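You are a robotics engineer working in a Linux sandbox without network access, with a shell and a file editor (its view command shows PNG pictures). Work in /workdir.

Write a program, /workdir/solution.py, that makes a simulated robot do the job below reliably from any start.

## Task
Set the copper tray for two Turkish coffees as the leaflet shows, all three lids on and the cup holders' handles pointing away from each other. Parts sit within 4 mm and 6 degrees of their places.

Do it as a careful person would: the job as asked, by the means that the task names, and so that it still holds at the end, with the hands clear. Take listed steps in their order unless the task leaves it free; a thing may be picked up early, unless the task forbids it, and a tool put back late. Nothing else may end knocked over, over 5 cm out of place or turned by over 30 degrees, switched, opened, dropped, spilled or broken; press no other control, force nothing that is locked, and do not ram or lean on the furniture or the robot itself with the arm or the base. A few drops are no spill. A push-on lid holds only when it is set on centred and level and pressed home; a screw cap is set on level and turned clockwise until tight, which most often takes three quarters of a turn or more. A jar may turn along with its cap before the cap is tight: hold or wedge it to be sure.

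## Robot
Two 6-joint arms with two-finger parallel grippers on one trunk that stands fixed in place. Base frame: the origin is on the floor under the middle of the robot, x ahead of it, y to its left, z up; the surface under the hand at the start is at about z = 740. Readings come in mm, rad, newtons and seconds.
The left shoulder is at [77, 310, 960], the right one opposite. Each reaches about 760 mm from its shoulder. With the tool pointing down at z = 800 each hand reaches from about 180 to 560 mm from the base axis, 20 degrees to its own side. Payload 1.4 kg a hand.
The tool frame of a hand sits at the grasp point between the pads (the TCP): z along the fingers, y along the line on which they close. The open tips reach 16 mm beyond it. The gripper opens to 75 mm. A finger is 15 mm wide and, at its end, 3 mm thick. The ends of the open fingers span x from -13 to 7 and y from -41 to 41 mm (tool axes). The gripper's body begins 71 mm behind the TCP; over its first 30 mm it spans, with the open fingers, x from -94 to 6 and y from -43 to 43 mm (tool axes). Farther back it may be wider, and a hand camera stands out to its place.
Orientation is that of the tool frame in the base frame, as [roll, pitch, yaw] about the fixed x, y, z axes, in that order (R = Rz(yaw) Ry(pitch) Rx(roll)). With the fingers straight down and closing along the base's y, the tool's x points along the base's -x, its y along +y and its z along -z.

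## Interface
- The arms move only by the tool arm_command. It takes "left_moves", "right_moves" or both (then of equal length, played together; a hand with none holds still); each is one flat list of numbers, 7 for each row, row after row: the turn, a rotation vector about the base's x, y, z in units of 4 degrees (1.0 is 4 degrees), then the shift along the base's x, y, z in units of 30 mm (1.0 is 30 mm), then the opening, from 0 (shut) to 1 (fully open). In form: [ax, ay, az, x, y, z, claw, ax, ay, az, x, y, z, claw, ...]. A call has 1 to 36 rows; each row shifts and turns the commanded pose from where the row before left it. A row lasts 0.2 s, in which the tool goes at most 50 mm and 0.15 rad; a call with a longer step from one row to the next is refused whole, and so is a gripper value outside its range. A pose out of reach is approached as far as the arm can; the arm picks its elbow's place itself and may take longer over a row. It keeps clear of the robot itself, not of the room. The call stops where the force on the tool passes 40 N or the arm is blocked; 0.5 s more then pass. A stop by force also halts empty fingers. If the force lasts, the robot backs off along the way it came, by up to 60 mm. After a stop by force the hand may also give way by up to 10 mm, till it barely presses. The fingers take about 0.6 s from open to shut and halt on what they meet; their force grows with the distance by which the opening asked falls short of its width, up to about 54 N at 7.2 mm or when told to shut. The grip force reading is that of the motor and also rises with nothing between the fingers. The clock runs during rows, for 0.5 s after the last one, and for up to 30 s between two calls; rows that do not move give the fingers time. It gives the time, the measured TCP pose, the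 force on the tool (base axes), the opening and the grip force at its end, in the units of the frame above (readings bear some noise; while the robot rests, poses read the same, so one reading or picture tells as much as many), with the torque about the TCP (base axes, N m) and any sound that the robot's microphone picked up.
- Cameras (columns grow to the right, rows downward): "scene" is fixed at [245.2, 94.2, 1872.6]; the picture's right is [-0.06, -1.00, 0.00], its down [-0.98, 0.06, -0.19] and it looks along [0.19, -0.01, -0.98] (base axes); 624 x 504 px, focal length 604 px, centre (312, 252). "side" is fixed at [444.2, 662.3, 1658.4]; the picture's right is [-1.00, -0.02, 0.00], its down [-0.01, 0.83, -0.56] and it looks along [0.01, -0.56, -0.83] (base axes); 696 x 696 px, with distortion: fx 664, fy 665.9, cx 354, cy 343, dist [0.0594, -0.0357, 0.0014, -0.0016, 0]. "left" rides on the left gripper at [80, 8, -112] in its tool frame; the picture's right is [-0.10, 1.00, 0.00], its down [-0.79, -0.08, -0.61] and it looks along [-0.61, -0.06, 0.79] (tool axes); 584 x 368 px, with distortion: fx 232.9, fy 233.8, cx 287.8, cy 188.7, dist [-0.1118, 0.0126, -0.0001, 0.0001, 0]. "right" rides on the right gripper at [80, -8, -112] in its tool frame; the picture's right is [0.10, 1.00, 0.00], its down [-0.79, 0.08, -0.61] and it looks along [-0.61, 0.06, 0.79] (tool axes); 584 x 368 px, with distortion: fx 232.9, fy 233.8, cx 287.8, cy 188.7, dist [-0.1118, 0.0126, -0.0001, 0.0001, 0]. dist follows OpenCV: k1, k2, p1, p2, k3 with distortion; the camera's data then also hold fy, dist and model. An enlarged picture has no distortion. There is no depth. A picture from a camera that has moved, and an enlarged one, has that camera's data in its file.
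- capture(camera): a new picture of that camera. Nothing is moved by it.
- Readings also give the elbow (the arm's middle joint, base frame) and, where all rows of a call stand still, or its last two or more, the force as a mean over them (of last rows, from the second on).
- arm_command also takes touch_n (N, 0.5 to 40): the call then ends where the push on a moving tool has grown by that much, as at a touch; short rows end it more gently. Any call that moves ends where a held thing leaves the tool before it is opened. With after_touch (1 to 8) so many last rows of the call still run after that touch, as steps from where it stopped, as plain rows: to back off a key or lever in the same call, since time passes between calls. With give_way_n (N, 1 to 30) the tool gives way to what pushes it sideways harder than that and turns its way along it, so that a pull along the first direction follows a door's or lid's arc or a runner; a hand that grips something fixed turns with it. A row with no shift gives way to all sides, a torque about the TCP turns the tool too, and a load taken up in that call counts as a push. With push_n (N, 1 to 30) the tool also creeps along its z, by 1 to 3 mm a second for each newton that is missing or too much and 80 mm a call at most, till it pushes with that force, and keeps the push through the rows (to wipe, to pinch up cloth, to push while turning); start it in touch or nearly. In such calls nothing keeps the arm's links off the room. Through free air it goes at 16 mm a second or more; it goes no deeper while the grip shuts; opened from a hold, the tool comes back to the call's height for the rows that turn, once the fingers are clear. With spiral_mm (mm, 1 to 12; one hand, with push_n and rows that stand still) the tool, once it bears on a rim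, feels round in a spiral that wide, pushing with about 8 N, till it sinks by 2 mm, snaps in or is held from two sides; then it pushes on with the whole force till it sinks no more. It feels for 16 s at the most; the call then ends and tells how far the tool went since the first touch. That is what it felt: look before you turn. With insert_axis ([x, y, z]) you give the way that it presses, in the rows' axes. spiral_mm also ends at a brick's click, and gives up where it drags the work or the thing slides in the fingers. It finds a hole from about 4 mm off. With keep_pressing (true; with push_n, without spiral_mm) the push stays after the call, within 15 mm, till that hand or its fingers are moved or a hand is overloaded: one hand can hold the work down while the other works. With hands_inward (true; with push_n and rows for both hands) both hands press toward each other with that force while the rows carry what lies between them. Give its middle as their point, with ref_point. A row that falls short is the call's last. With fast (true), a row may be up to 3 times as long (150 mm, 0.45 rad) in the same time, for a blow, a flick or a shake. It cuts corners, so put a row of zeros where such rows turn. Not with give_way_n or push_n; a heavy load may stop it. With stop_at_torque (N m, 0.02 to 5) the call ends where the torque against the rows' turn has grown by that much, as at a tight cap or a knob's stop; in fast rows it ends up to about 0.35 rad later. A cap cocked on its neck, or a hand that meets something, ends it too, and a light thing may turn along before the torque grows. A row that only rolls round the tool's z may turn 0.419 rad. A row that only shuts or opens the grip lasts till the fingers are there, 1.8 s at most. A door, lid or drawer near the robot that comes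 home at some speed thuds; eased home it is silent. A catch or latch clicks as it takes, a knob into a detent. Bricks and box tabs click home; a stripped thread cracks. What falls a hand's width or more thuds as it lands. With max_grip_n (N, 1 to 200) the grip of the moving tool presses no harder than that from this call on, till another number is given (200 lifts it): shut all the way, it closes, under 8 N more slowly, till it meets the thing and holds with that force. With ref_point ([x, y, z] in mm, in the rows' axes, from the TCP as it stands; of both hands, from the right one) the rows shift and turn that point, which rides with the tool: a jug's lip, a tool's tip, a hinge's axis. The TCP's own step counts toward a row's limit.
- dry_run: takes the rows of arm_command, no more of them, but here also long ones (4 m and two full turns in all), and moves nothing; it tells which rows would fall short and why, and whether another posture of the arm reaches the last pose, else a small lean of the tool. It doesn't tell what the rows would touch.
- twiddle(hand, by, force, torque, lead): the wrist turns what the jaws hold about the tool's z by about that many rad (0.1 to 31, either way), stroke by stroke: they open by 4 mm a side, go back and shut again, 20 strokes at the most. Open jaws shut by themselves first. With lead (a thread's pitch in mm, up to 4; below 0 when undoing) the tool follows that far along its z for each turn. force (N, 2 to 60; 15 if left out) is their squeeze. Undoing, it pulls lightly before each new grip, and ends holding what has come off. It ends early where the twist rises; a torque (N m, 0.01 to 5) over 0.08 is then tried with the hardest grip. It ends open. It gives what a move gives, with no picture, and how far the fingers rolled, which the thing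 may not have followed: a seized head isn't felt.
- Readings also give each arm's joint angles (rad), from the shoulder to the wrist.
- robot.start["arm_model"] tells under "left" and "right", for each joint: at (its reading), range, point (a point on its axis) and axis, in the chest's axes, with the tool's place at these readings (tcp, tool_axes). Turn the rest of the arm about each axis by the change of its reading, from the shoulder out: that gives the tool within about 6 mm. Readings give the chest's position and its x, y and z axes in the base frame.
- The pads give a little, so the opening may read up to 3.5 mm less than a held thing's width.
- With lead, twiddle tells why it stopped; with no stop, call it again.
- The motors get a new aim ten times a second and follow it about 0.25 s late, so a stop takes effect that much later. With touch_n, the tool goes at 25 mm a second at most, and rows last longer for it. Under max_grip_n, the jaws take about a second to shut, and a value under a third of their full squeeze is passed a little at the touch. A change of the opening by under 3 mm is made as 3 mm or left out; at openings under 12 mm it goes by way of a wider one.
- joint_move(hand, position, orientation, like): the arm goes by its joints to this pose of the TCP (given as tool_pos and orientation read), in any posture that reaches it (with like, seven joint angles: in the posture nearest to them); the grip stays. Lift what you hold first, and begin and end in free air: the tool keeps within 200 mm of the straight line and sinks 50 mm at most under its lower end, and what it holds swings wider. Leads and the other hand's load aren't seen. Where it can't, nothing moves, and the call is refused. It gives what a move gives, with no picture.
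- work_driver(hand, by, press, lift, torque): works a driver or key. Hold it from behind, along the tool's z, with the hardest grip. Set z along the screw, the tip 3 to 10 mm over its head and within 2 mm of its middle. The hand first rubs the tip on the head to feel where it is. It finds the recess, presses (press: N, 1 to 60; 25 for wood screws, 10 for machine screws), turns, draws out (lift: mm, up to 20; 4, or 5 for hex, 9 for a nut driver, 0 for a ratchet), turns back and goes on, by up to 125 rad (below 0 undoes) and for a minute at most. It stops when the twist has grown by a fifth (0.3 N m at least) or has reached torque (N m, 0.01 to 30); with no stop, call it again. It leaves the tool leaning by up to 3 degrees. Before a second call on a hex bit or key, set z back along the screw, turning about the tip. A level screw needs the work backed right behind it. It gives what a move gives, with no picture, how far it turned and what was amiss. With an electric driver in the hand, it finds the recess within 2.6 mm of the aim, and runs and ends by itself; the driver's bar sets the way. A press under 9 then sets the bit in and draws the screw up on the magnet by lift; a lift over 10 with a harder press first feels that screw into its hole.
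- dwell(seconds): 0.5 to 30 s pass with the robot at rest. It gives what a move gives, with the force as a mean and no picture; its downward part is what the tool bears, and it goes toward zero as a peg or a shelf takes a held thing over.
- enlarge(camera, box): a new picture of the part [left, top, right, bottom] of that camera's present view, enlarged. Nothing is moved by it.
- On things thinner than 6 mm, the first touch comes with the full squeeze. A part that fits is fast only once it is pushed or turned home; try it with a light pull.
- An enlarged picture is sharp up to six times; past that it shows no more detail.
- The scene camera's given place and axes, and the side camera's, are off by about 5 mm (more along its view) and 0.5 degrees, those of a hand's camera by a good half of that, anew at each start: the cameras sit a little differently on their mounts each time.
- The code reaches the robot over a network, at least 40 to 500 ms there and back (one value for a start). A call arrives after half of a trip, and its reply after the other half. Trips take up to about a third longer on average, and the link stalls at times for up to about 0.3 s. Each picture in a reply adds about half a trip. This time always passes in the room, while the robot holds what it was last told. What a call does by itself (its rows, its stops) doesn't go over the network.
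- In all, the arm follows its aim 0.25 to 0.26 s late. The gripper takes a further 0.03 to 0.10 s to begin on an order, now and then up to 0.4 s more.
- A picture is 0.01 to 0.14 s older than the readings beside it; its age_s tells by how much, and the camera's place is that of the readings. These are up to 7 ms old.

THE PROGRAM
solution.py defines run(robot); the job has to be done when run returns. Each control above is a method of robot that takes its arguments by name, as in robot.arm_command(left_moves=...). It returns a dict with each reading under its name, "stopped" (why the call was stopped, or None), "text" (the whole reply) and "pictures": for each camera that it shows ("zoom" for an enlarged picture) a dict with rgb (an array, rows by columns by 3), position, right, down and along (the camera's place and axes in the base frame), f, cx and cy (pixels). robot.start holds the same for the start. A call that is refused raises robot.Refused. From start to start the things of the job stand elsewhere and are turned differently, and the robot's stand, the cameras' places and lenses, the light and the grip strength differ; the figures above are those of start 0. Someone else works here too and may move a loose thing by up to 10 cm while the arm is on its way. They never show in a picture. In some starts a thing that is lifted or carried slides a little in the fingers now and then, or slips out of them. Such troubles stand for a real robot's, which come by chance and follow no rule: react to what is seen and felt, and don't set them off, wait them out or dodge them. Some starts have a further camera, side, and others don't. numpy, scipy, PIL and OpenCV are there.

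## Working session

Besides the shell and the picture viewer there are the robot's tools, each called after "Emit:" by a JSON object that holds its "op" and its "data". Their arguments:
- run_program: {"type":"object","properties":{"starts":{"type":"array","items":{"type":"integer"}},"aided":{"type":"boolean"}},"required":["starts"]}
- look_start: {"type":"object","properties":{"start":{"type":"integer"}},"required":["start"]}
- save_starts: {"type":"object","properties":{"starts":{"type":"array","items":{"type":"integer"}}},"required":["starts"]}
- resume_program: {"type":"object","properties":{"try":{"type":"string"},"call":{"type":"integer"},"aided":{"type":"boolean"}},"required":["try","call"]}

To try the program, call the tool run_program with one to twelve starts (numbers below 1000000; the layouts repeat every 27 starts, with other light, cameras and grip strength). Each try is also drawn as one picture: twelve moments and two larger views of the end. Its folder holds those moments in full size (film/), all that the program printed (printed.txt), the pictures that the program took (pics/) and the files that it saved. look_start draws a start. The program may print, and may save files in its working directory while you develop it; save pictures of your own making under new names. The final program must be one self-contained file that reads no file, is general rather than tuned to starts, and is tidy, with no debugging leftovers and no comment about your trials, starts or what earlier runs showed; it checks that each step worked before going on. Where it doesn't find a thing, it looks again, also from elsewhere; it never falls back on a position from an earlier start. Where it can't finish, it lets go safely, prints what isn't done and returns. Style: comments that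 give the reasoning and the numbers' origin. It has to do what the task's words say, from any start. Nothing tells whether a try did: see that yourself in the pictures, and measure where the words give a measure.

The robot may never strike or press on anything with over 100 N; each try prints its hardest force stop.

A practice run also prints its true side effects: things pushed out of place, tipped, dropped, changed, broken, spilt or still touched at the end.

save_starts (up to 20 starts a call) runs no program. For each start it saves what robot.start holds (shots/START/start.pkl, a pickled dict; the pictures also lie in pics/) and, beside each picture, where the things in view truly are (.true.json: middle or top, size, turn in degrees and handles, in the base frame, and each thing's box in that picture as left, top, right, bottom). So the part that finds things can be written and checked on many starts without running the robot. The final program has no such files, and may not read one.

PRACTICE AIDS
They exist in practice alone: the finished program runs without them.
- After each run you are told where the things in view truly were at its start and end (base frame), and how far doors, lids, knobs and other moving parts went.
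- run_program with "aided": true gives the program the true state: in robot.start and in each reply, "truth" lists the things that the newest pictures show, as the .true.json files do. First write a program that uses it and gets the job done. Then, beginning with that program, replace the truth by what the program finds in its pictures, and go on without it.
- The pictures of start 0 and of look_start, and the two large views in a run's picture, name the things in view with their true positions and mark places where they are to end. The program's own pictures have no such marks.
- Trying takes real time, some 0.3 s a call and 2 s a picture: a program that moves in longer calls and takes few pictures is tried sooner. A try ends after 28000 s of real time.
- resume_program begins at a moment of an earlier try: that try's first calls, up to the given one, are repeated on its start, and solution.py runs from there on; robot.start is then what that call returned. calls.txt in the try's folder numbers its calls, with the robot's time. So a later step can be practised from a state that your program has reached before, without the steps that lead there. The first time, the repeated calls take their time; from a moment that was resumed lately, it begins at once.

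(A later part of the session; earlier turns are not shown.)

```bash
cd /workdir && cat parts/p0* parts/p1* parts/p2*
```

```text
"""Sets the copper tray for two Turkish coffees, in the order of the leaflet.

Every part is a body of revolution with gold rims or a gold knob, so it is found by
laying the edges of its known shape onto the pictures.  The scene camera gives a map
of the table.  The hand's camera then sees the part, the fingers and the seat in one
picture, which takes the arm's own errors out of each grasp and each setting down.
Lengths are in mm, angles in rad unless a name or a comment says degrees.
"""
import math
from contextlib import suppress
from functools import cached_property, partial

import cv2
import numpy as np
from scipy.linalg import block_diag
from scipy.spatial.transform import Rotation

TABLE = 740.0            # height of the table top, from the robot's data sheet
BOARD = 8.0              # thickness of the two boards that the parts wait on
UP = np.array([0.0, 0.0, 1.0])


# ------------------------------------------------------------------ small geometry

def unit(v):
    v = np.asarray(v, float)
    return v / np.maximum(np.linalg.norm(v, axis=-1, keepdims=True), 1e-12)


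def turn(vector):
    """Rotation matrix of a rotation vector."""
    return cv2.Rodrigues(np.asarray(vector, float))[0]


def turn_of(matrix):
    """Rotation vector of a rotation matrix."""
    return Rotation.from_matrix(matrix).as_rotvec()


def about_z(angle):
    c, s = math.cos(angle), math.sin(angle)
    return np.array([[c, -s, 0.0], [s, c, 0.0], [0.0, 0.0, 1.0]])


def swing(a, b):
    """The least rotation that takes the unit vector a to b."""
    axis = np.cross(a, b)
    sine = np.linalg.norm(axis)
    if sine < 1e-9:
        axis = np.cross(a, [1.0, 0.0, 0.0] if abs(a[0]) < 0.9 else [0.0, 1.0, 0.0])
    return turn(unit(axis) * math.atan2(sine, np.dot(a, b)))


def degrees_between(a, b):
    return math.degrees(math.acos(np.clip(np.dot(a, b), -1.0, 1.0)))


def wrap(angle):
    return (angle + math.pi) % (2 * math.pi) - math.pi


def direction(azimuth, from_up):
    s = math.sin(from_up)
    return np.array([s * math.cos(azimuth), s * math.sin(azimuth), math.cos(from_up)])


class Pose:
    """A frame: origin p and axes R (as columns)."""

    def __init__(self, p=(0.0, 0.0, 0.0), R=np.eye(3)):
        self.p, self.R = np.array(p, float), np.array(R, float)

    def __mul__(self, other):
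        return Pose(self.p + self.R @ other.p, self.R @ other.R)

    def inverse(self):
        return Pose(-self.R.T @ self.p, self.R.T)

    def out(self, points):
        """Points of this frame, in the outer frame."""
        return np.asarray(points, float) @ self.R.T + self.p

    def into(self, points):
        """Points of the outer frame, in this frame."""
        return (np.asarray(points, float) - self.p) @ self.R

    def shifted(self, shift):
        return Pose(self.p + shift, self.R)

    def turned(self, R, pivot):
        return Pose(pivot + R @ (self.p - pivot), R @ self.R)

    @property
    def axis(self):
        return self.R[:, 2]

    @property
    def yaw(self):
        return math.atan2(self.R[1, 0], self.R[0, 0])


# ------------------------------------------------------------------ the parts' shapes
# All sizes were measured in enlarged pictures.  A part's frame has its origin in the
# middle of its foot and z along its axis; a holder's handle lies along +x.

PLAIN, WIRE, GOLD_EDGE = 0, 1, 2     # an edge of any colour, a gold tube, a knob's outline


def circle(radius, z, step, middle=(0.0, 0.0)):
    """Points, tangents and outward normals round a level circle."""
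    n = max(10, int(2 * math.pi * radius / step))
    a = (np.arange(n) + 0.5) * 2 * math.pi / n
    out = np.c_[np.cos(a), np.sin(a), np.zeros(n)]
    return out * radius + [*middle, z], np.c_[-out[:, 1], out[:, 0], np.zeros(n)], out


def along_line(corners, step):
    """Evenly spaced points and tangents along a polygon line."""
    corners = np.asarray(corners, float)
    s = np.r_[0, np.cumsum(np.linalg.norm(np.diff(corners, axis=0), axis=1))]
    n = max(1, int(round(s[-1] / step)))
    at = (np.arange(n) + 0.5) * s[-1] / n
    k = np.searchsorted(s, at) - 1
    tangents = unit(corners[k + 1] - corners[k])
    return corners[k] + tangents * (at - s[k])[:, None], tangents


def edge_rows(points, tangents, normals, kind, width):
    """Edge samples as rows: point, tangent, outward normal, kind, half width."""
    n = len(points)
    return np.c_[points, tangents, normals, np.full(n, kind), np.full(n, width)]


class Shape:
    """A body of revolution.

    outline: (r, z) from the middle of the foot outward and up;  hollow: (r, z) of the
    inside, from the rim down;  wires: (r, z, tube radius) of gold rings;  creases:
    (r, z) of other circles that show;  knob: height from which the outline is gold.
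    """

    def __init__(self, name, outline, hollow=(), wires=(), creases=(), knob=None,
                 handle=None, clear=False):
        self.name, self.wires, self.creases = name, wires, creases
        self.knob, self.handle, self.clear = knob, handle, clear
        self.outline = np.array(outline, float)
        self.radius = max([self.outline[:, 0].max()] + [r + t for r, _, t in wires])
        self.height = max([self.outline[:, 1].max()] + [z + t for _, z, t in wires])
        self.foot = self.outline[1, 0]
        self.middle = np.array([0.0, 0.0, self.height / 2])
        self.bound = math.hypot(self.radius, self.height / 2)
        # Signed distance to the material over (r, z), in cells of a quarter mm.
        cut = np.array(list(outline) + list(hollow), float)
        solid = np.zeros((4 * 200, 4 * 120), np.uint8)
        cv2.fillPoly(solid, [np.round((cut + [0, 60]) * 4).astype(np.int32)], 1)
        for r, z, t in wires:
            cv2.circle(solid, (round(r * 4), round((z + 60) * 4)), round(t * 4), 1, -1)
        self.field = (cv2.distanceTransform(1 - solid, cv2.DIST_L2, 5)
                      - cv2.distanceTransform(solid, cv2.DIST_L2, 5)) / 4
        # It can rest on each long side of its convex hull: the tilts of its axis then.
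        hull = cv2.convexHull(np.float32(np.vstack([self.outline, self.outline * [-1, 1]])))[:, 0]
        sides = np.roll(hull, -1, axis=0) - hull
        self.rests = [math.atan2(abs(dz), dr) for (dr, dz), corner in zip(sides, hull)
                      if dz >= 0 and 0 < np.dot(self.middle[1:] - corner, [dr, dz]) < dr * dr + dz * dz]

    def drop(self, R):
        """How far the lowest point lies under the origin when the part has the axes R."""
        return float(np.max(self.outline @ [math.hypot(R[0, 2], R[1, 2]), -R[2, 2]]))

    def resting(self, xy, height, azimuth=0.0, tilt=0.0):
        """The pose with the middle over xy, the lowest point at that height, and the axis
        tilted toward the azimuth."""
        R = about_z(azimuth) @ turn([0, tilt, 0])
        return Pose([*(np.asarray(xy)[:2] - (R @ self.middle)[:2]), height + self.drop(R)], R)

    def hull_points(self):
        """Points all round the outside, for the test of what a held part would touch."""
        return np.vstack([circle(r, z, 12.0)[0] for r, z in along_line(self.outline, 10.0)[0]]
                         + [circle(*self.outline[self.outline[:, 0].argmax()], 8.0)[0], circle(self.foot, 0, 8.0)[0]]
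                         + ([self.handle] if self.handle else []))

    def distance(self, points, with_handle=True):
        """Distance of points (own frame) from the body, negative inside it."""
        r = np.hypot(points[..., 0], points[..., 1])
        rows = np.clip((points[..., 2] + 60) * 4 + 0.5, 0, 799).astype(np.intp)
        d = self.field[rows, np.minimum(r * 4 + 0.5, 479).astype(np.intp)]
        return np.minimum(d, handle_distance(points)) if self.handle and with_handle else d

    def hides(self, points, eye):
        """Which of the points (own frame) the body hides from the eye."""
        hidden = np.zeros(len(points), bool)
        rays = unit(eye - points)
        nearest = np.sum((self.middle - points) * rays, axis=1)
        miss = np.linalg.norm(points + rays * nearest[:, None] - self.middle, axis=1)
        near = (miss < self.bound) & (nearest > -self.bound)
        if near.any() and not self.clear:
            s = nearest[near, None] + np.arange(-self.bound, self.bound, 1.0)
            d = self.distance(points[near, None] + rays[near, None] * s[..., None], with_handle=False)
            hidden[near] = ((d < -0.6) & (s > 1.0)).any(axis=1)
        return hidden

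    def edges(self, eye, step, with_handle=True):
        """The edges as seen from the eye (own frame), hidden ones included."""
        rows = [edge_rows(*circle(r, z, step), WIRE, t) for r, z, t in self.wires]
        rows += [edge_rows(*circle(r, z, step), PLAIN, 0) for r, z in self.creases]
        if self.handle is not None and with_handle:
            points, tangents = along_line(self.handle, step / 2)
            rows.append(edge_rows(points, tangents, 0 * points, WIRE, HANDLE_TUBE))
        line = self.outline
        runs = unit(np.diff(line, axis=0))
        normals = np.c_[runs[:, 1], -runs[:, 0]]
        far, azimuth = max(math.hypot(eye[0], eye[1]), 1e-6), math.atan2(eye[1], eye[0])
        for k, (nr, nz) in enumerate(normals):
            gold = self.knob is not None and line[k, 1] >= self.knob
            kind, spacing = (GOLD_EDGE, step / 2.5) if gold else (PLAIN, step)
            # A cone shows its outline along the two lines where the rays graze it.
            if abs(nr) > 1e-3 and np.linalg.norm(line[k + 1] - line[k]) > 0.4 * spacing:
                r, z = along_line(line[k:k + 2], spacing)[0].T
                cosine = (r - nz * (eye[2] - z) / nr) / far
                seen = np.abs(cosine) < 1
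                off = np.arccos(cosine[seen])
                a = azimuth + np.r_[off, -off]
                out = np.c_[np.cos(a), np.sin(a), 0 * a]
                r, z = np.tile(r[seen], 2)[:, None], np.tile(z[seen], 2)[:, None]
                rows.append(edge_rows(out * r + UP * z, out * runs[k, 0] + UP * runs[k, 1],
                                      out * nr + UP * nz, kind, 0))
            # A convex corner shows where only one of its two faces looks at the eye.
            if k and runs[k - 1, 0] * runs[k, 1] - runs[k - 1, 1] * runs[k, 0] > 0:
                points, tangents, out = circle(*line[k], spacing)
                below, above = out * normals[k - 1, 0] + UP * normals[k - 1, 1], out * nr + UP * nz
                a = np.sum(below * (eye - points), axis=1)[:, None]
                b = np.sum(above * (eye - points), axis=1)[:, None]
                seen = (a * b < 0)[:, 0]
                rows.append(edge_rows(points[seen], tangents[seen],
                                      unit(below * np.abs(b) + above * np.abs(a))[seen], kind, 0))
        return np.vstack(rows)


HANDLE_TUBE = 2.0
HANDLE = [(x, 0, z) for x, z in [(27.8, 38.0), (37.4, 39.1), (40.3, 38.1), (42.7, 35.2),
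                                 (43.1, 29.4), (40.9, 25.5), (37.9, 24.4), (26.8, 23.7)]]


def handle_distance(points):
    """Distance from a holder's handle, which counts as a disc 19 mm across."""
    disc = np.maximum(np.hypot(points[..., 0] - 35.5, points[..., 2] - 31.5) - 7.5, 0)
    return np.hypot(disc, points[..., 1]) - HANDLE_TUBE


def with_knob(dome, top):
    """A lid's outline: both domes carry the same knob, 19 mm high on its neck."""
    return dome + [(2.6, top - 19.2), (2.5, top - 15.9), (5.55, top - 12.9), (5.8, top - 6.6), (0, top)]


SAUCER = Shape('saucer', [(0, 0), (25, 0), (24.6, 4.3), (44.3, 13.2)],
               hollow=[(44.4, 14.5), (19, 7.7), (18, 3.8), (0, 3.8)],
               wires=[(44.8, 14.7, 1.0)], creases=[(18.9, 7.7)])
HOLDER = Shape('holder', [(0, 0), (16.6, 0), (16.7, 3.5), (7.5, 9), (15.5, 11.5), (23.8, 22.5), (26, 41)],
               hollow=[(22.9, 41.5), (20.5, 23), (14, 13.8), (0, 13.8)],
               wires=[(26.05, 42.1, 1.0), (24.1, 23.2, 0.7)], creases=[(16.75, 3.65), (14.0, 13.8)], handle=HANDLE)
CUP = Shape('cup', [(0, 0), (12.6, 0), (18, 5.6), (20.5, 11.5), (22.2, 19.5), (24.1, 33.9), (25.2, 44)],
            hollow=[(21.4, 44.3), (19.5, 21), (15.5, 6), (15.2, 3), (0, 3)],
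            wires=[(24.3, 44.8, 1.0)], creases=[(15.2, 3.0)])
GLASS = Shape('glass', [(0, 0), (18.7, 0), (22.7, 71)], hollow=[(20.5, 71), (17, 7), (0, 7)],
              wires=[(21.7, 71.7, 1.0), (22.15, 60.15, 0.5)], clear=True)
BOWL = Shape('bowl', [(0, 0), (21.7, 0), (22.1, 2.7), (7, 8.5), (6.9, 16.5), (27.6, 26.7), (29.6, 43)],
             hollow=[(26, 43), (25, 28), (0, 28)], wires=[(29.4, 43.3, 1.0)])
CUP_LID = Shape('cup lid', with_knob([(0, 0), (20.7, 0), (21, 5.2), (25, 5.2), (25.7, 6.4), (24.1, 13.8),
                                      (22.1, 16.3), (11.5, 21.9)], 45.4), knob=26)
BOWL_LID = Shape('bowl lid', with_knob([(0, 0), (25.7, 0), (25.7, 4.8), (29, 4.8), (30.2, 6.5), (28.6, 17.7),
                                        (26.5, 21.4), (17, 27.3)], 56.5), knob=37)


class TrayShape:
    """The tray: x along its length, +y toward the glasses, origin on the table."""

    name, clear = 'tray', True
    half, corner, height, floor = np.array([149.8, 102.4]), 34.5, 13.7, 3.8
    middle = np.array([0.0, 0.0, 5.0])
    bound = 175.0
    # Middle and radius of the raised gold rings that take the feet.
    rings = {'bowl': (0.0, 35.9, 25.2),
             'glass-': (-82.0, 57.9, 22.15), 'glass+': (82.0, 57.9, 22.15),
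             'saucer-': (-88.0, -38.1, 28.15), 'saucer+': (88.0, -38.1, 28.15)}
    ring_z, ring_tube = 4.7, 1.5

    def edges(self, eye, step, with_handle=True):
        rows = [edge_rows(*circle(r, self.ring_z, step, (x, y)), WIRE, self.ring_tube)
                for x, y, r in self.rings.values()]
        # The rolled rim is a tube of 2 mm radius; only its outer side is a sure edge.
        line = []
        for k, signs in enumerate([(1, 1), (-1, 1), (-1, -1), (1, -1), (1, 1)]):
            for a in (k + np.linspace(0, 1, 7)[:1 if k == 4 else 7]) * math.pi / 2:
                xy = signs * (self.half - self.corner) + (self.corner - 2) * np.array([math.cos(a), math.sin(a)])
                line.append([*xy, self.height - 2])
        points, tangents = along_line(line, 3 * step)
        outward = np.cross(tangents, UP)
        free = np.sum(outward * unit(eye - points), axis=1) < 0.15       # no wall shows below it
        return np.vstack(rows + [edge_rows(points, tangents, outward, PLAIN, 2.0)[free]])

    def hides(self, points, eye):
        return np.zeros(len(points), bool)

    def distance(self, points):
        """Distance from the floor, or from the rim, which is 8 mm wide with its slope."""
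        d = np.abs(points[..., :2]) - (self.half - self.corner)
        outside = np.linalg.norm(np.maximum(d, 0), axis=-1) + np.minimum(d.max(axis=-1), 0) - self.corner
        floor = np.where(outside < 0, points[..., 2] - self.floor, np.inf)
        return np.minimum(floor, np.hypot(np.maximum(np.abs(outside + 4) - 4, 0),
                                          np.maximum(points[..., 2] - self.height, 0)))
< truncated lines 311-410 >
...e steps at edges as they are."""
    r, g, b = cv2.split(np.log(rgb.astype(np.float32) + 12))
    gold = g - b - 0.5 * np.abs(r - g - 0.2)      # gold has r - g near 0.2, copper near 0.55
    return cv2.merge([(r + g + b) / 3, 1.5 * (r - g), 1.5 * (g - b), gold])


class View:
    """A picture with its camera; the pose's axes are right, down and along."""

    def __init__(self, picture, pose=None):
        axes = np.array([picture['right'], picture['down'], picture['along']]).T
        self.pose = pose or Pose(picture['position'], Rotation.from_matrix(axes).as_matrix())
        self.f = np.array([picture['f'], picture.get('fy', picture['f'])])
        self.centre = np.array([picture['cx'], picture['cy']])
        self.dist = picture.get('dist')
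        self.rgb = picture['rgb']
        self.size = np.array(self.rgb.shape[1::-1])
        self.pyramid = [self.rgb]

    @cached_property
    def data(self):
        return cv2.GaussianBlur(channels(self.rgb), (0, 0), 0.7)

    def project(self, points):
        """Pixel coordinates (from the picture's corner) and depths of points."""
        q = self.pose.into(np.atleast_2d(points))
        depth = np.maximum(q[:, 2], 1e-3)
        xy = np.clip(q[:, :2] / depth[:, None], -3, 3)
        if self.dist is not None:
            k1, k2, p1, p2, k3 = self.dist
            x, y = xy.T
            r2 = x * x + y * y
            k = 1 + r2 * (k1 + r2 * (k2 + r2 * k3))
            xy = np.c_[x * k + 2 * p1 * x * y + p2 * (r2 + 2 * x * x),
                       y * k + p1 * (r2 + 2 * y * y) + 2 * p2 * x * y]
        return xy * self.f + self.centre, depth

    def shows(self, points, border=0.0):
        uv, depth = self.project(points)
        return (depth > 20) & np.all((uv > border) & (uv < self.size - border), axis=1)

    def sample(self, image, uv):
        uv = (uv - 0.5).astype(np.float32)
        return cv2.remap(image, uv[..., 0], uv[..., 1], cv2.INTER_LINEAR, borderMode=cv2.BORDER_REPLICATE)

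    def across(self, rows):
        """For edge samples: pixels, the picture's normals there, and pixels per mm."""
        uv = self.project(rows[:, :3])[0]
        side = unit(np.cross(rows[:, 3:6], rows[:, :3] - self.pose.p))
        side *= np.where(np.sum(side * rows[:, 6:9], axis=1) < 0, -1, 1)[:, None]
        run = unit(self.project(rows[:, :3] + 0.1 * rows[:, 3:6])[0] - uv)
        normal = np.c_[run[:, 1], -run[:, 0]]
        scale = np.sum((self.project(rows[:, :3] + 0.1 * side)[0] - uv) * normal, axis=1) / 0.1
        return uv, normal * np.sign(scale)[:, None], np.maximum(np.abs(scale), 1e-3), side

    def measure(self, rows, reach):
        """Looks across each edge sample, reach mm to either side.  Gives the direction of
        the look, the offsets (mm) and strengths (0 to 1) of the best three edges found,
        and the size of a pixel."""
        uv, normal, scale, side = self.across(rows)
        kind, width = rows[:, 9], rows[:, 10] * scale
        half = int(2 * (reach * np.median(scale) + width.max()) + 8)
        t = np.arange(-half, half + 1) * 0.5
        uv = uv + normal * (width * (kind == PLAIN))[:, None]
        line = uv[:, None] + normal[:, None] * t[:, None]
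        run = 1.5 * np.c_[-normal[:, 1], normal[:, 0]][:, None]
        data = sum(self.sample(self.data, line + k * run) for k in (-1, 0, 1)) / 3
        slope = np.zeros_like(data)
        slope[:, 2:-2] = data[:, 4:] - data[:, :-4]
        plain = np.linalg.norm(slope[..., :3], axis=2)
        gold = np.ascontiguousarray(slope[..., 3])
        # A wire is a rise of goldness and a fall, its own width apart.
        column, row = np.meshgrid(np.arange(len(t)) + 0.5, np.arange(len(rows)) + 0.5)
        apart = 2 * np.hypot(width, 1.0)[:, None] - 0.3
        rise = np.maximum(self.sample(gold, np.dstack([column - apart, row])), 0)
        fall = np.maximum(-self.sample(gold, np.dstack([column + apart, row])), 0)
        response = np.where(kind[:, None] == WIRE, np.sqrt(rise * fall),
                            np.where(kind[:, None] == PLAIN, plain, np.maximum(-gold, 0)))
        left, mid, right = response[:, :-2], response[:, 1:-1], response[:, 2:]
        offset = (t[1:-1] + 0.25 * (right - left) / np.maximum(2 * mid - left - right, 1e-6)) / scale[:, None]
        peak = (mid > left) & (mid >= right) & (np.abs(offset) < reach)
        strength = np.where(peak, mid * mid / (mid * mid + 0.08 ** 2), 0)    # grain stays under 0.04
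        best = np.argsort(-strength * (1 - 0.4 * np.minimum(np.abs(offset) / reach, 1)), axis=1)[:, :3]
        return (side, np.take_along_axis(np.where(peak, offset, 0), best, 1),
                np.take_along_axis(strength, best, 1), 1 / scale)

    def ray_to(self, uv, height):
        """Where the ray through a pixel (of a picture without distortion) is at that height."""
        ray = self.pose.R @ [*((uv - self.centre) / self.f), 1.0]
        return self.pose.p + ray * (height - self.pose.p[2]) / min(ray[2], -0.05)

    def facing(self, point, half, scale, along=None):
        """What a camera in the same place would show that looks straight at the point (or along
        the given way), half mm to each side of it at scale pixels per mm."""
        along = unit(point - self.pose.p) if along is None else along
        right = unit(np.cross(self.pose.R[:, 1], along))
        down = np.cross(along, right)
        n = int(half * scale)
        x, y = np.meshgrid(*[(np.arange(2 * n) + 0.5 - n) / scale] * 2)
        points = point + x.reshape(-1, 1) * right + y.reshape(-1, 1) * down
        off_x, off_y, distance = np.array([right, down, along]) @ (point - self.pose.p)
        halvings = int(np.clip(math.log2(self.f[0] / distance / scale) + 0.3, 0, 3))
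        while len(self.pyramid) <= halvings:
            self.pyramid.append(cv2.resize(self.pyramid[-1], None, fx=0.5, fy=0.5, interpolation=cv2.INTER_AREA))
        uv = self.project(points)[0].reshape(2 * n, 2 * n, 2) / 2 ** halvings
        return View(dict(position=self.pose.p, right=right, down=down, along=along, f=distance * scale,
                         cx=n - off_x * scale, cy=n - off_y * scale, rgb=self.sample(self.pyramid[halvings], uv)))


def enlarged(robot, camera, view, point, half):
    """A new picture that shows half mm above and below the point, enlarged six times at most."""
    (uv,), (depth,) = view.project(point)
    size = view.size * np.clip(2 * half * view.f[0] / depth / view.size[1], 1 / 6, 0.9)
    corner = np.clip(uv - size / 2, 0, view.size - size)
    box = [int(round(edge)) for edge in (*corner, *(corner + size))]
    return View(robot.enlarge(camera=camera, box=box)['pictures']['zoom'], view.pose)


def stitched(tiles):
    """One picture from enlarged parts of a camera's view."""
    f = tiles[0]['f']
    boxes = [np.array([-t['cx'], -t['cy'], t['rgb'].shape[1] - t['cx'], t['rgb'].shape[0] - t['cy']]) * f / t['f']
             for t in tiles]
    corner = np.min(boxes, axis=0)[:2]
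    width, height = np.round(np.max(boxes, axis=0)[2:] - corner).astype(int)
    rgb = np.zeros((height, width, 3), np.uint8)
    for tile, box in zip(tiles, boxes):
        k = f / tile['f']
        rgb = cv2.warpAffine(tile['rgb'], np.c_[k * np.eye(2), box[:2] - corner + (k - 1) / 2], (width, height),
                             rgb, cv2.INTER_NEAREST, cv2.BORDER_TRANSPARENT)
    return dict(tiles[0], rgb=rgb, cx=-corner[0], cy=-corner[1])


def spread_of(level, up, tilt, yaw):
    """A covariance from mm level and up and from degrees of tilt and of yaw."""
    return np.diag(np.r_[level, level, up, np.radians([tilt, tilt, yaw])] ** 2)


class Freedom:
    """Things or views that may move as one in a fit, and how far that is likely: the
    covariance of their shift and of their turn about the pivot."""

    def __init__(self, members, pivot, covariance):
        self.members, self.pivot = members, np.array(pivot, float)
        self.covariance = self.left_over = covariance        # before the fit and after it
        self.moved = np.zeros(6)

    def apply(self, twist):
        R = turn(twist[3:])
        for member in self.members:
            member.pose = member.pose.turned(R, self.pivot).shifted(twist[:3])
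        self.pivot = self.pivot + twist[:3]
        self.moved += twist


def loose(thing, level=10.0, up=10.0, tilt=15.0, yaw=15.0):
    return Freedom([thing], thing.middle, spread_of(level, up, tilt, yaw))


def fit(views, things, freedoms, reaches, screens=(), step=3.0, with_handle=True):
    """Moves the freedoms till the things' edges lie on those of the pictures.  Each round
    looks less far.  Sets each thing's score: the share of its edges that were found."""
    screens = list(screens)
    # Glints and shadows make a part look a percent larger or smaller; that must not pass for distance.
    sized = [thing for thing in things if isinstance(thing.shape, Shape)]
    prior = block_diag(*[np.linalg.inv(f.covariance) for f in freedoms], np.eye(len(sized)) / 0.012 ** 2)
    for reach in reaches:
        parts = []
        for index, thing in enumerate(things):
            rows = thing.edges(views[0].pose.p, step, screens, with_handle)
            for view in views:                      # the sharpest view comes first
                shown = view.shows(rows[:, :3], 5) if len(rows) else np.zeros(0, bool)
                seen, rows = rows[shown], rows[~shown]
                if len(seen) == 0:
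                    continue
                side, offset, strength, pixel = view.measure(seen, reach)
                growth = np.sum(side * (seen[:, :3] - thing.middle), axis=1, keepdims=True)
                jacobian = np.hstack([((thing in f.members) - (view in f.members))
                                      * np.c_[side, np.cross(seen[:, :3] - f.pivot, side)] for f in freedoms]
                                     + [growth * (thing is other) for other in sized])
                parts.append((jacobian, offset, strength, pixel, seen[:, 9], np.full(len(seen), index)))
        for thing in things:
            thing.score = thing.gold = thing.seen = 0
        if not parts:
            return
        jacobian, offset, strength, pixel, kind, owner = map(np.concatenate, zip(*parts))
        # An edge is good to half a pixel; the shapes to 0.15 mm at wires, 0.4 mm elsewhere.
        noise = np.hypot(0.5 * pixel, np.where(kind == PLAIN, 0.4, 0.15))
        moved = np.concatenate([f.moved for f in freedoms] + [np.zeros(len(sized))])
        twist = np.zeros(len(prior))
        for share in (0.6, 0.45, 0.3, 0.2, 0.12):
            sigma = np.hypot(share * reach, noise)[:, None]
            miss = offset - (jacobian @ twist)[:, None]
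            weight = strength * np.exp(-0.5 * (miss / sigma) ** 2)
            weight /= weight.sum(axis=1, keepdims=True) + 0.15
            # Neighbouring samples share their errors: about six of them count as one.
            weight /= 6 * (noise[:, None] ** 2 + 0.25 * (sigma ** 2 - noise[:, None] ** 2))
            normal = jacobian.T @ (jacobian * weight.sum(axis=1)[:, None]) + prior
            twist = np.linalg.solve(normal, jacobian.T @ (weight * offset).sum(axis=1) - prior @ moved)
        for k, freedom in enumerate(freedoms):
            freedom.apply(twist[6 * k:6 * k + 6])
    miss = offset - (jacobian @ twist)[:, None]
    found = (strength * np.exp(-0.125 * (miss / noise[:, None]) ** 2)).max(axis=1)
    for index, thing in enumerate(things):
        own, gold = owner == index, (owner == index) & (kind != PLAIN)
        thing.seen = int(own.sum())
        thing.score = float(found[own].sum() / (own.sum() + 3))
        thing.gold = float(found[gold].sum() / (gold.sum() + 1))
    left_over = np.linalg.inv(normal)
    for k, freedom in enumerate(freedoms):
        freedom.left_over = left_over[6 * k:6 * k + 6, 6 * k:6 * k + 6]


class Finder:
    """Finds where in a view a set of edges fits, by adding up shifted maps of edges in
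    each direction.  It is meant for views with about one pixel per mm."""

    def __init__(self, view):
        self.view, self.maps = view, {}

    def map(self, kind, sector):
        if (kind, sector) not in self.maps:
            data = self.view.data
            n = np.array([math.cos(sector * math.pi / 8), math.sin(sector * math.pi / 8)])

            def at(image, shift):
                return cv2.warpAffine(image, np.c_[np.eye(2), -shift], image.shape[1::-1],
                                      borderMode=cv2.BORDER_REPLICATE)
            gold, run = np.ascontiguousarray(data[..., 3]), np.array([-n[1], n[0]])
            if kind == WIRE:
                value = gold - np.maximum(at(gold, 2.5 * n), at(gold, -2.5 * n))
                value -= 0.7 * np.maximum(gold - np.maximum(at(gold, 2.5 * run), at(gold, -2.5 * run)), 0)
            elif kind == GOLD_EDGE:
                value = 0.7 * (at(gold, -1.2 * n) - at(gold, 1.2 * n) - np.abs(at(gold, run) - at(gold, -run)))
            else:
                value = (np.linalg.norm((at(data, n) - at(data, -n))[..., :3], axis=2)
                         - np.linalg.norm((at(data, run) - at(data, -run))[..., :3], axis=2))
            value = np.maximum(value, 0) ** 2
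            value = cv2.dilate(value / (value + 0.08 ** 2), np.ones((3, 3), np.uint8))
            value = cv2.GaussianBlur(value, (0, 0), 0.9)
            # Where edges are everywhere, as in print, one more of them tells little.
            self.maps[kind, sector] = value - 0.7 * cv2.blur(value, (21, 21))
        return self.maps[kind, sector]

    def scores(self, rows, border, roll=0.0):
        """How well the edges fit when the picture's middle is moved to each pixel that is at
        least border away from its sides; they may be rolled about that middle."""
        uv, normal, scale, _ = self.view.across(rows)
        kinds = rows[:, 9].astype(int)
        uv = uv + normal * (rows[:, 10] * scale * (kinds == PLAIN))[:, None] - self.view.size / 2
        corners = np.round(uv @ about_z(roll)[:2, :2].T).astype(int) + border
        angles = np.arctan2(normal[:, 1], normal[:, 0]) + roll
        sectors = np.round(angles * 8 / math.pi).astype(int) % np.where(kinds == GOLD_EDGE, 16, 8)
        inside = np.all((corners >= 0) & (corners <= 2 * border), axis=1)
        w, h = self.view.size - 2 * border
        total = np.zeros((h, w), np.float32)
        for (x, y), kind, sector in zip(corners[inside].tolist(), kinds[inside].tolist(), sectors[inside].tolist()):
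            total += self.map(kind, sector)[y:y + h, x:x + w]
        return total / (inside.sum() + 4)

    def best(self, rows, border, count=1, roll=0.0):
        """The best places for the edges: their scores, and their shifts in pixels."""
        scores, found = self.scores(rows, border, roll), []
        for _ in range(count):
            _, value, _, (x, y) = cv2.minMaxLoc(scores)
            found.append((value, np.array([x, y]) + border - self.view.size / 2))
            cv2.circle(scores, (x, y), 12, -1.0, -1)
        return found
```

```bash
cd /workdir && sed -n 205,304p parts/p1_shapes.py; head -8 parts/p2_vision.py; cat parts/p3*
```

```text
    def distance(self, points):
        """Distance from the floor, or from the rim, which is 8 mm wide with its slope."""
        d = np.abs(points[..., :2]) - (self.half - self.corner)
        outside = np.linalg.norm(np.maximum(d, 0), axis=-1) + np.minimum(d.max(axis=-1), 0) - self.corner
        floor = np.where(outside < 0, points[..., 2] - self.floor, np.inf)
        return np.minimum(floor, np.hypot(np.maximum(np.abs(outside + 4) - 4, 0),
                                          np.maximum(points[..., 2] - self.height, 0)))


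TRAY = TrayShape()


class HandShape:
    """The gripper in its tool frame, as its own and the other hand's camera show it.  A finger
    is a wedge: straight at x = 7, with a flat pad 12.5 mm wide at the tip."""

    name, tip, middle = 'hand', 14.2, np.zeros(3)
    heights = [-71, -55, -50, -40, -27, -13.5, tip]
    far_side = [-94, -94, -85, -60, -38, -27.2, -6]
    thickness = [26, 25, 23, 18.5, 13, 7.1, 2.3]

    def __init__(self, gap):
        self.gap = gap

    def edges(self, eye, step, with_handle=True):
        """The outline of the open fingers: the pad's tip and far side, and the finger's back."""
        rows = []
        for line, normal in (([(-37.4, 0, -27), (-6, 0, self.tip), (6.5, 0, self.tip)], (0, -1, 0)),
                             ([(6.9, 2.3, 13.5), (6.9, 7.1, -13.5), (6.9, 19, -42)], (0, 1, 0)),
                             ([(6.5, 0, self.tip), (6.5, 2, self.tip)], (0, 0, 1))):
            for mirror in ([1, 1, 1], [1, -1, 1]):
                points, tangents = along_line((np.array(line) + [0, self.gap / 2, 0]) * mirror,
                                              step / 4 if normal[2] else step)
                rows.append(edge_rows(points, tangents, 0 * points + np.multiply(normal, mirror), PLAIN, 0))
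        return np.vstack(rows)

    def hides(self, points, eye):
        rays = points - eye
        first = (8 - eye[0]) / np.minimum(rays[:, 0], -1e-6)
        last = np.minimum.reduce([np.ones(len(rays)), (self.tip + 1 - eye[2]) / np.maximum(rays[:, 2], 1e-6),
                                  (-95 - eye[0]) / np.minimum(rays[:, 0], -1e-6)])
        s = first[:, None] + (last - first)[:, None] * np.linspace(0, 1, 30)
        x, y, z = np.moveaxis(eye + rays[:, None] * s[..., None], 2, 0)
        y = np.abs(y) - self.gap / 2
        finger = ((y > -0.8) & (y < np.interp(z, self.heights, self.thickness) + 1.5)
                  & (x > np.interp(z, self.heights, self.far_side) - 1.5))
        return (first < last) & (finger | ((z < -58) & (y < 30))).any(axis=1)

    def balls(self, camera):
        """Rows of x, y, z, radius that cover the hand.  Away from the tips the radii hold a
        margin, since an error of the hand's tilt counts more there."""
        rows = []
        for z in (self.tip + 1, 8, 0, -9, -19, -30, -42, -55, -70):
            far, thick = np.interp(z, self.heights, self.far_side), np.interp(z, self.heights, self.thickness)
            margin = max(0.0, -z / 14)
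            for x in np.linspace(far, 7, 2 + int((7 - far) / (9 + 2 * margin))):
                rows += [(x, sign * (self.gap / 2 + y), z, margin) for sign in (1, -1) for y in (0, thick)]
        rows += [(x, y, -86, 21) for x in (-79, -56, -32, -9) for y in (-29, 0, 29)]
        rows += [(-44, 0, z, 48) for z in (-125, -166)]
        rows += [(*(camera * [k, 1, 1] + [4, 0, -4]), 14 if k < 1 else 25) for k in (0.25, 0.5, 0.75, 1)]
        return np.array(rows, float)


class Thing:
    """A shape at a pose."""

    def __init__(self, shape, pose):
        self.shape, self.pose = shape, pose
        self.score = self.gold = self.seen = 0       # how well it showed in the last fit
        self.flat = False                            # known to stand level on a known height
        self.doubted = False                         # a hand's camera has missed it at this pose

    @property
    def middle(self):
        return self.pose.out(self.shape.middle)

    @property
    def tilt(self):
        return degrees_between(self.pose.axis, UP)

    @property
    def lying(self):
        return self.tilt > 45

    def hides(self, points, eye):
        return self.shape.hides(self.pose.into(points), self.pose.into(eye))

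    def edges(self, eye, step, screens=(), with_handle=True, handle_only=False):
        """The edges that the eye sees, in the base frame; screens may hide some."""
        rows = self.shape.edges(self.pose.into(eye), step, with_handle)
        if handle_only:
            rows = rows[rows[:, 10] == HANDLE_TUBE]
        rows[:, 0:3] = self.pose.out(rows[:, 0:3])
        rows[:, 3:6] = rows[:, 3:6] @ self.pose.R.T
        rows[:, 6:9] = rows[:, 6:9] @ self.pose.R.T
        rows = rows[np.abs(np.sum(rows[:, 3:6] * unit(eye - rows[:, :3]), axis=1)) < 0.97]
        for screen in [s for s in screens if s is not self] + [self] * isinstance(self.shape, Shape):
            lifted = rows[:, :3] + 0.3 * rows[:, 6:9] + unit(eye - rows[:, :3]) * rows[:, 10:11] / 2
            rows = rows[~screen.hides(lifted, eye)]
        return rows


# ------------------------------------------------------------------ pictures and fitting

def channels(rgb):
    """Brightness, two hues and goldness.  They are logarithms, so that shade and a
    colour cast shift them evenly and leave the steps at edges as they are."""
    r, g, b = cv2.split(np.log(rgb.astype(np.float32) + 12))


# ------------------------------------------------------------------ the arms' geometry
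# Link lengths and ranges are those of robot.start["arm_model"].  The third of the seven
# joint readings is always zero and is left out.  side is +1 for the left arm, -1 for the right.

LOW = np.array([-2.583, -1.536, 0.035, -1.536, 0.035, -2.059])
HIGH = np.array([3.019, 2.059, 3.054, 1.536, 3.107, 2.059])
DOWN = np.diag([-1.0, 1.0, -1.0])                 # the tool's axes with the fingers straight down
FLANGE = np.array([-44.0, 0.0, -166.3])           # from the last wrist joint to the TCP
UPPER_ARM, FOREARM, WRIST = 264.0, np.array([245.0, 0.0, 60.0]), 74.0


def lean(azimuth, tilt):
    """Tool axes with the fingers tilted from straight down toward the azimuth."""
    return about_z(azimuth) @ turn([0, -tilt, 0]) @ DOWN


def shoulder(side):
    return np.array([60.0, 300.0 * side, 960.0])


def chain(q, side):
    """The tool's pose, and a point on each joint's axis with the axis's direction."""
    R = about_z(-side * q[0])
    points = [shoulder(side), shoulder(side) + 20 * R[:, 0]]
    axes = [-side * UP] + [R[:, 1]] * 3
    for angle, link in ((q[1], UPPER_ARM * UP), (q[2] - math.pi / 2, FOREARM), (q[3] - math.pi / 2, -WRIST * UP)):
        R = R @ turn([0, angle, 0])
        points.append(points[-1] + R @ link)
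    axes.append(side * R[:, 0])
    R = R @ turn([side * (q[4] - math.pi / 2), 0, 0]) @ about_z(side * q[5])
    return (Pose(points[-1] + R @ FLANGE, R @ DOWN),
            np.array(points + points[-1:]), np.array(axes + [side * R[:, 2]]))


def joints_for(p, R, side, offsets=np.zeros(6)):
    """Joint readings for tool poses (any leading dimensions), and their slack: how far the
    nearest joint is from its stop, in rad; below zero where the pose is out of reach."""
    F = R @ DOWN
    d = p - F @ FLANGE - shoulder(side)
    bearing = np.arctan2(d[..., 1], d[..., 0])
    c, s = np.cos(bearing)[..., None], np.sin(bearing)[..., None]
    ahead, across = c * F[..., 0, :] + s * F[..., 1, :], c * F[..., 1, :] - s * F[..., 0, :]
    pitch = np.arctan2(ahead[..., 2], F[..., 2, 2])
    x = np.hypot(d[..., 0], d[..., 1]) - 20 + WRIST * np.sin(pitch)
    z = d[..., 2] + WRIST * np.cos(pitch)
    fore = np.linalg.norm(FOREARM)
    cosine = (x * x + z * z - UPPER_ARM ** 2 - fore ** 2) / (2 * UPPER_ARM * fore)
    bend = np.arccos(np.clip(cosine, -1, 1))
    q1 = np.arctan2(x, z) - np.arctan2(fore * np.sin(bend), UPPER_ARM + fore * np.cos(bend))
    q2 = bend + math.atan2(FOREARM[2], FOREARM[0])
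    q = np.stack([-side * bearing, q1, q2, pitch + math.pi - q1 - q2,
                  math.pi / 2 - side * np.arcsin(np.clip(across[..., 2], -1, 1)),
                  side * np.arctan2(across[..., 0], across[..., 1])], axis=-1) - offsets
    # The stretched elbow counts as a stop, too: 0.3 rad before it the wrist has 6 mm to go.
    stretch = np.where(cosine > 1, 1 - cosine, bend) - max(offsets[2], 0) - 0.3
    return q, np.minimum(np.minimum(q - LOW, HIGH - q).min(axis=-1), stretch)
```

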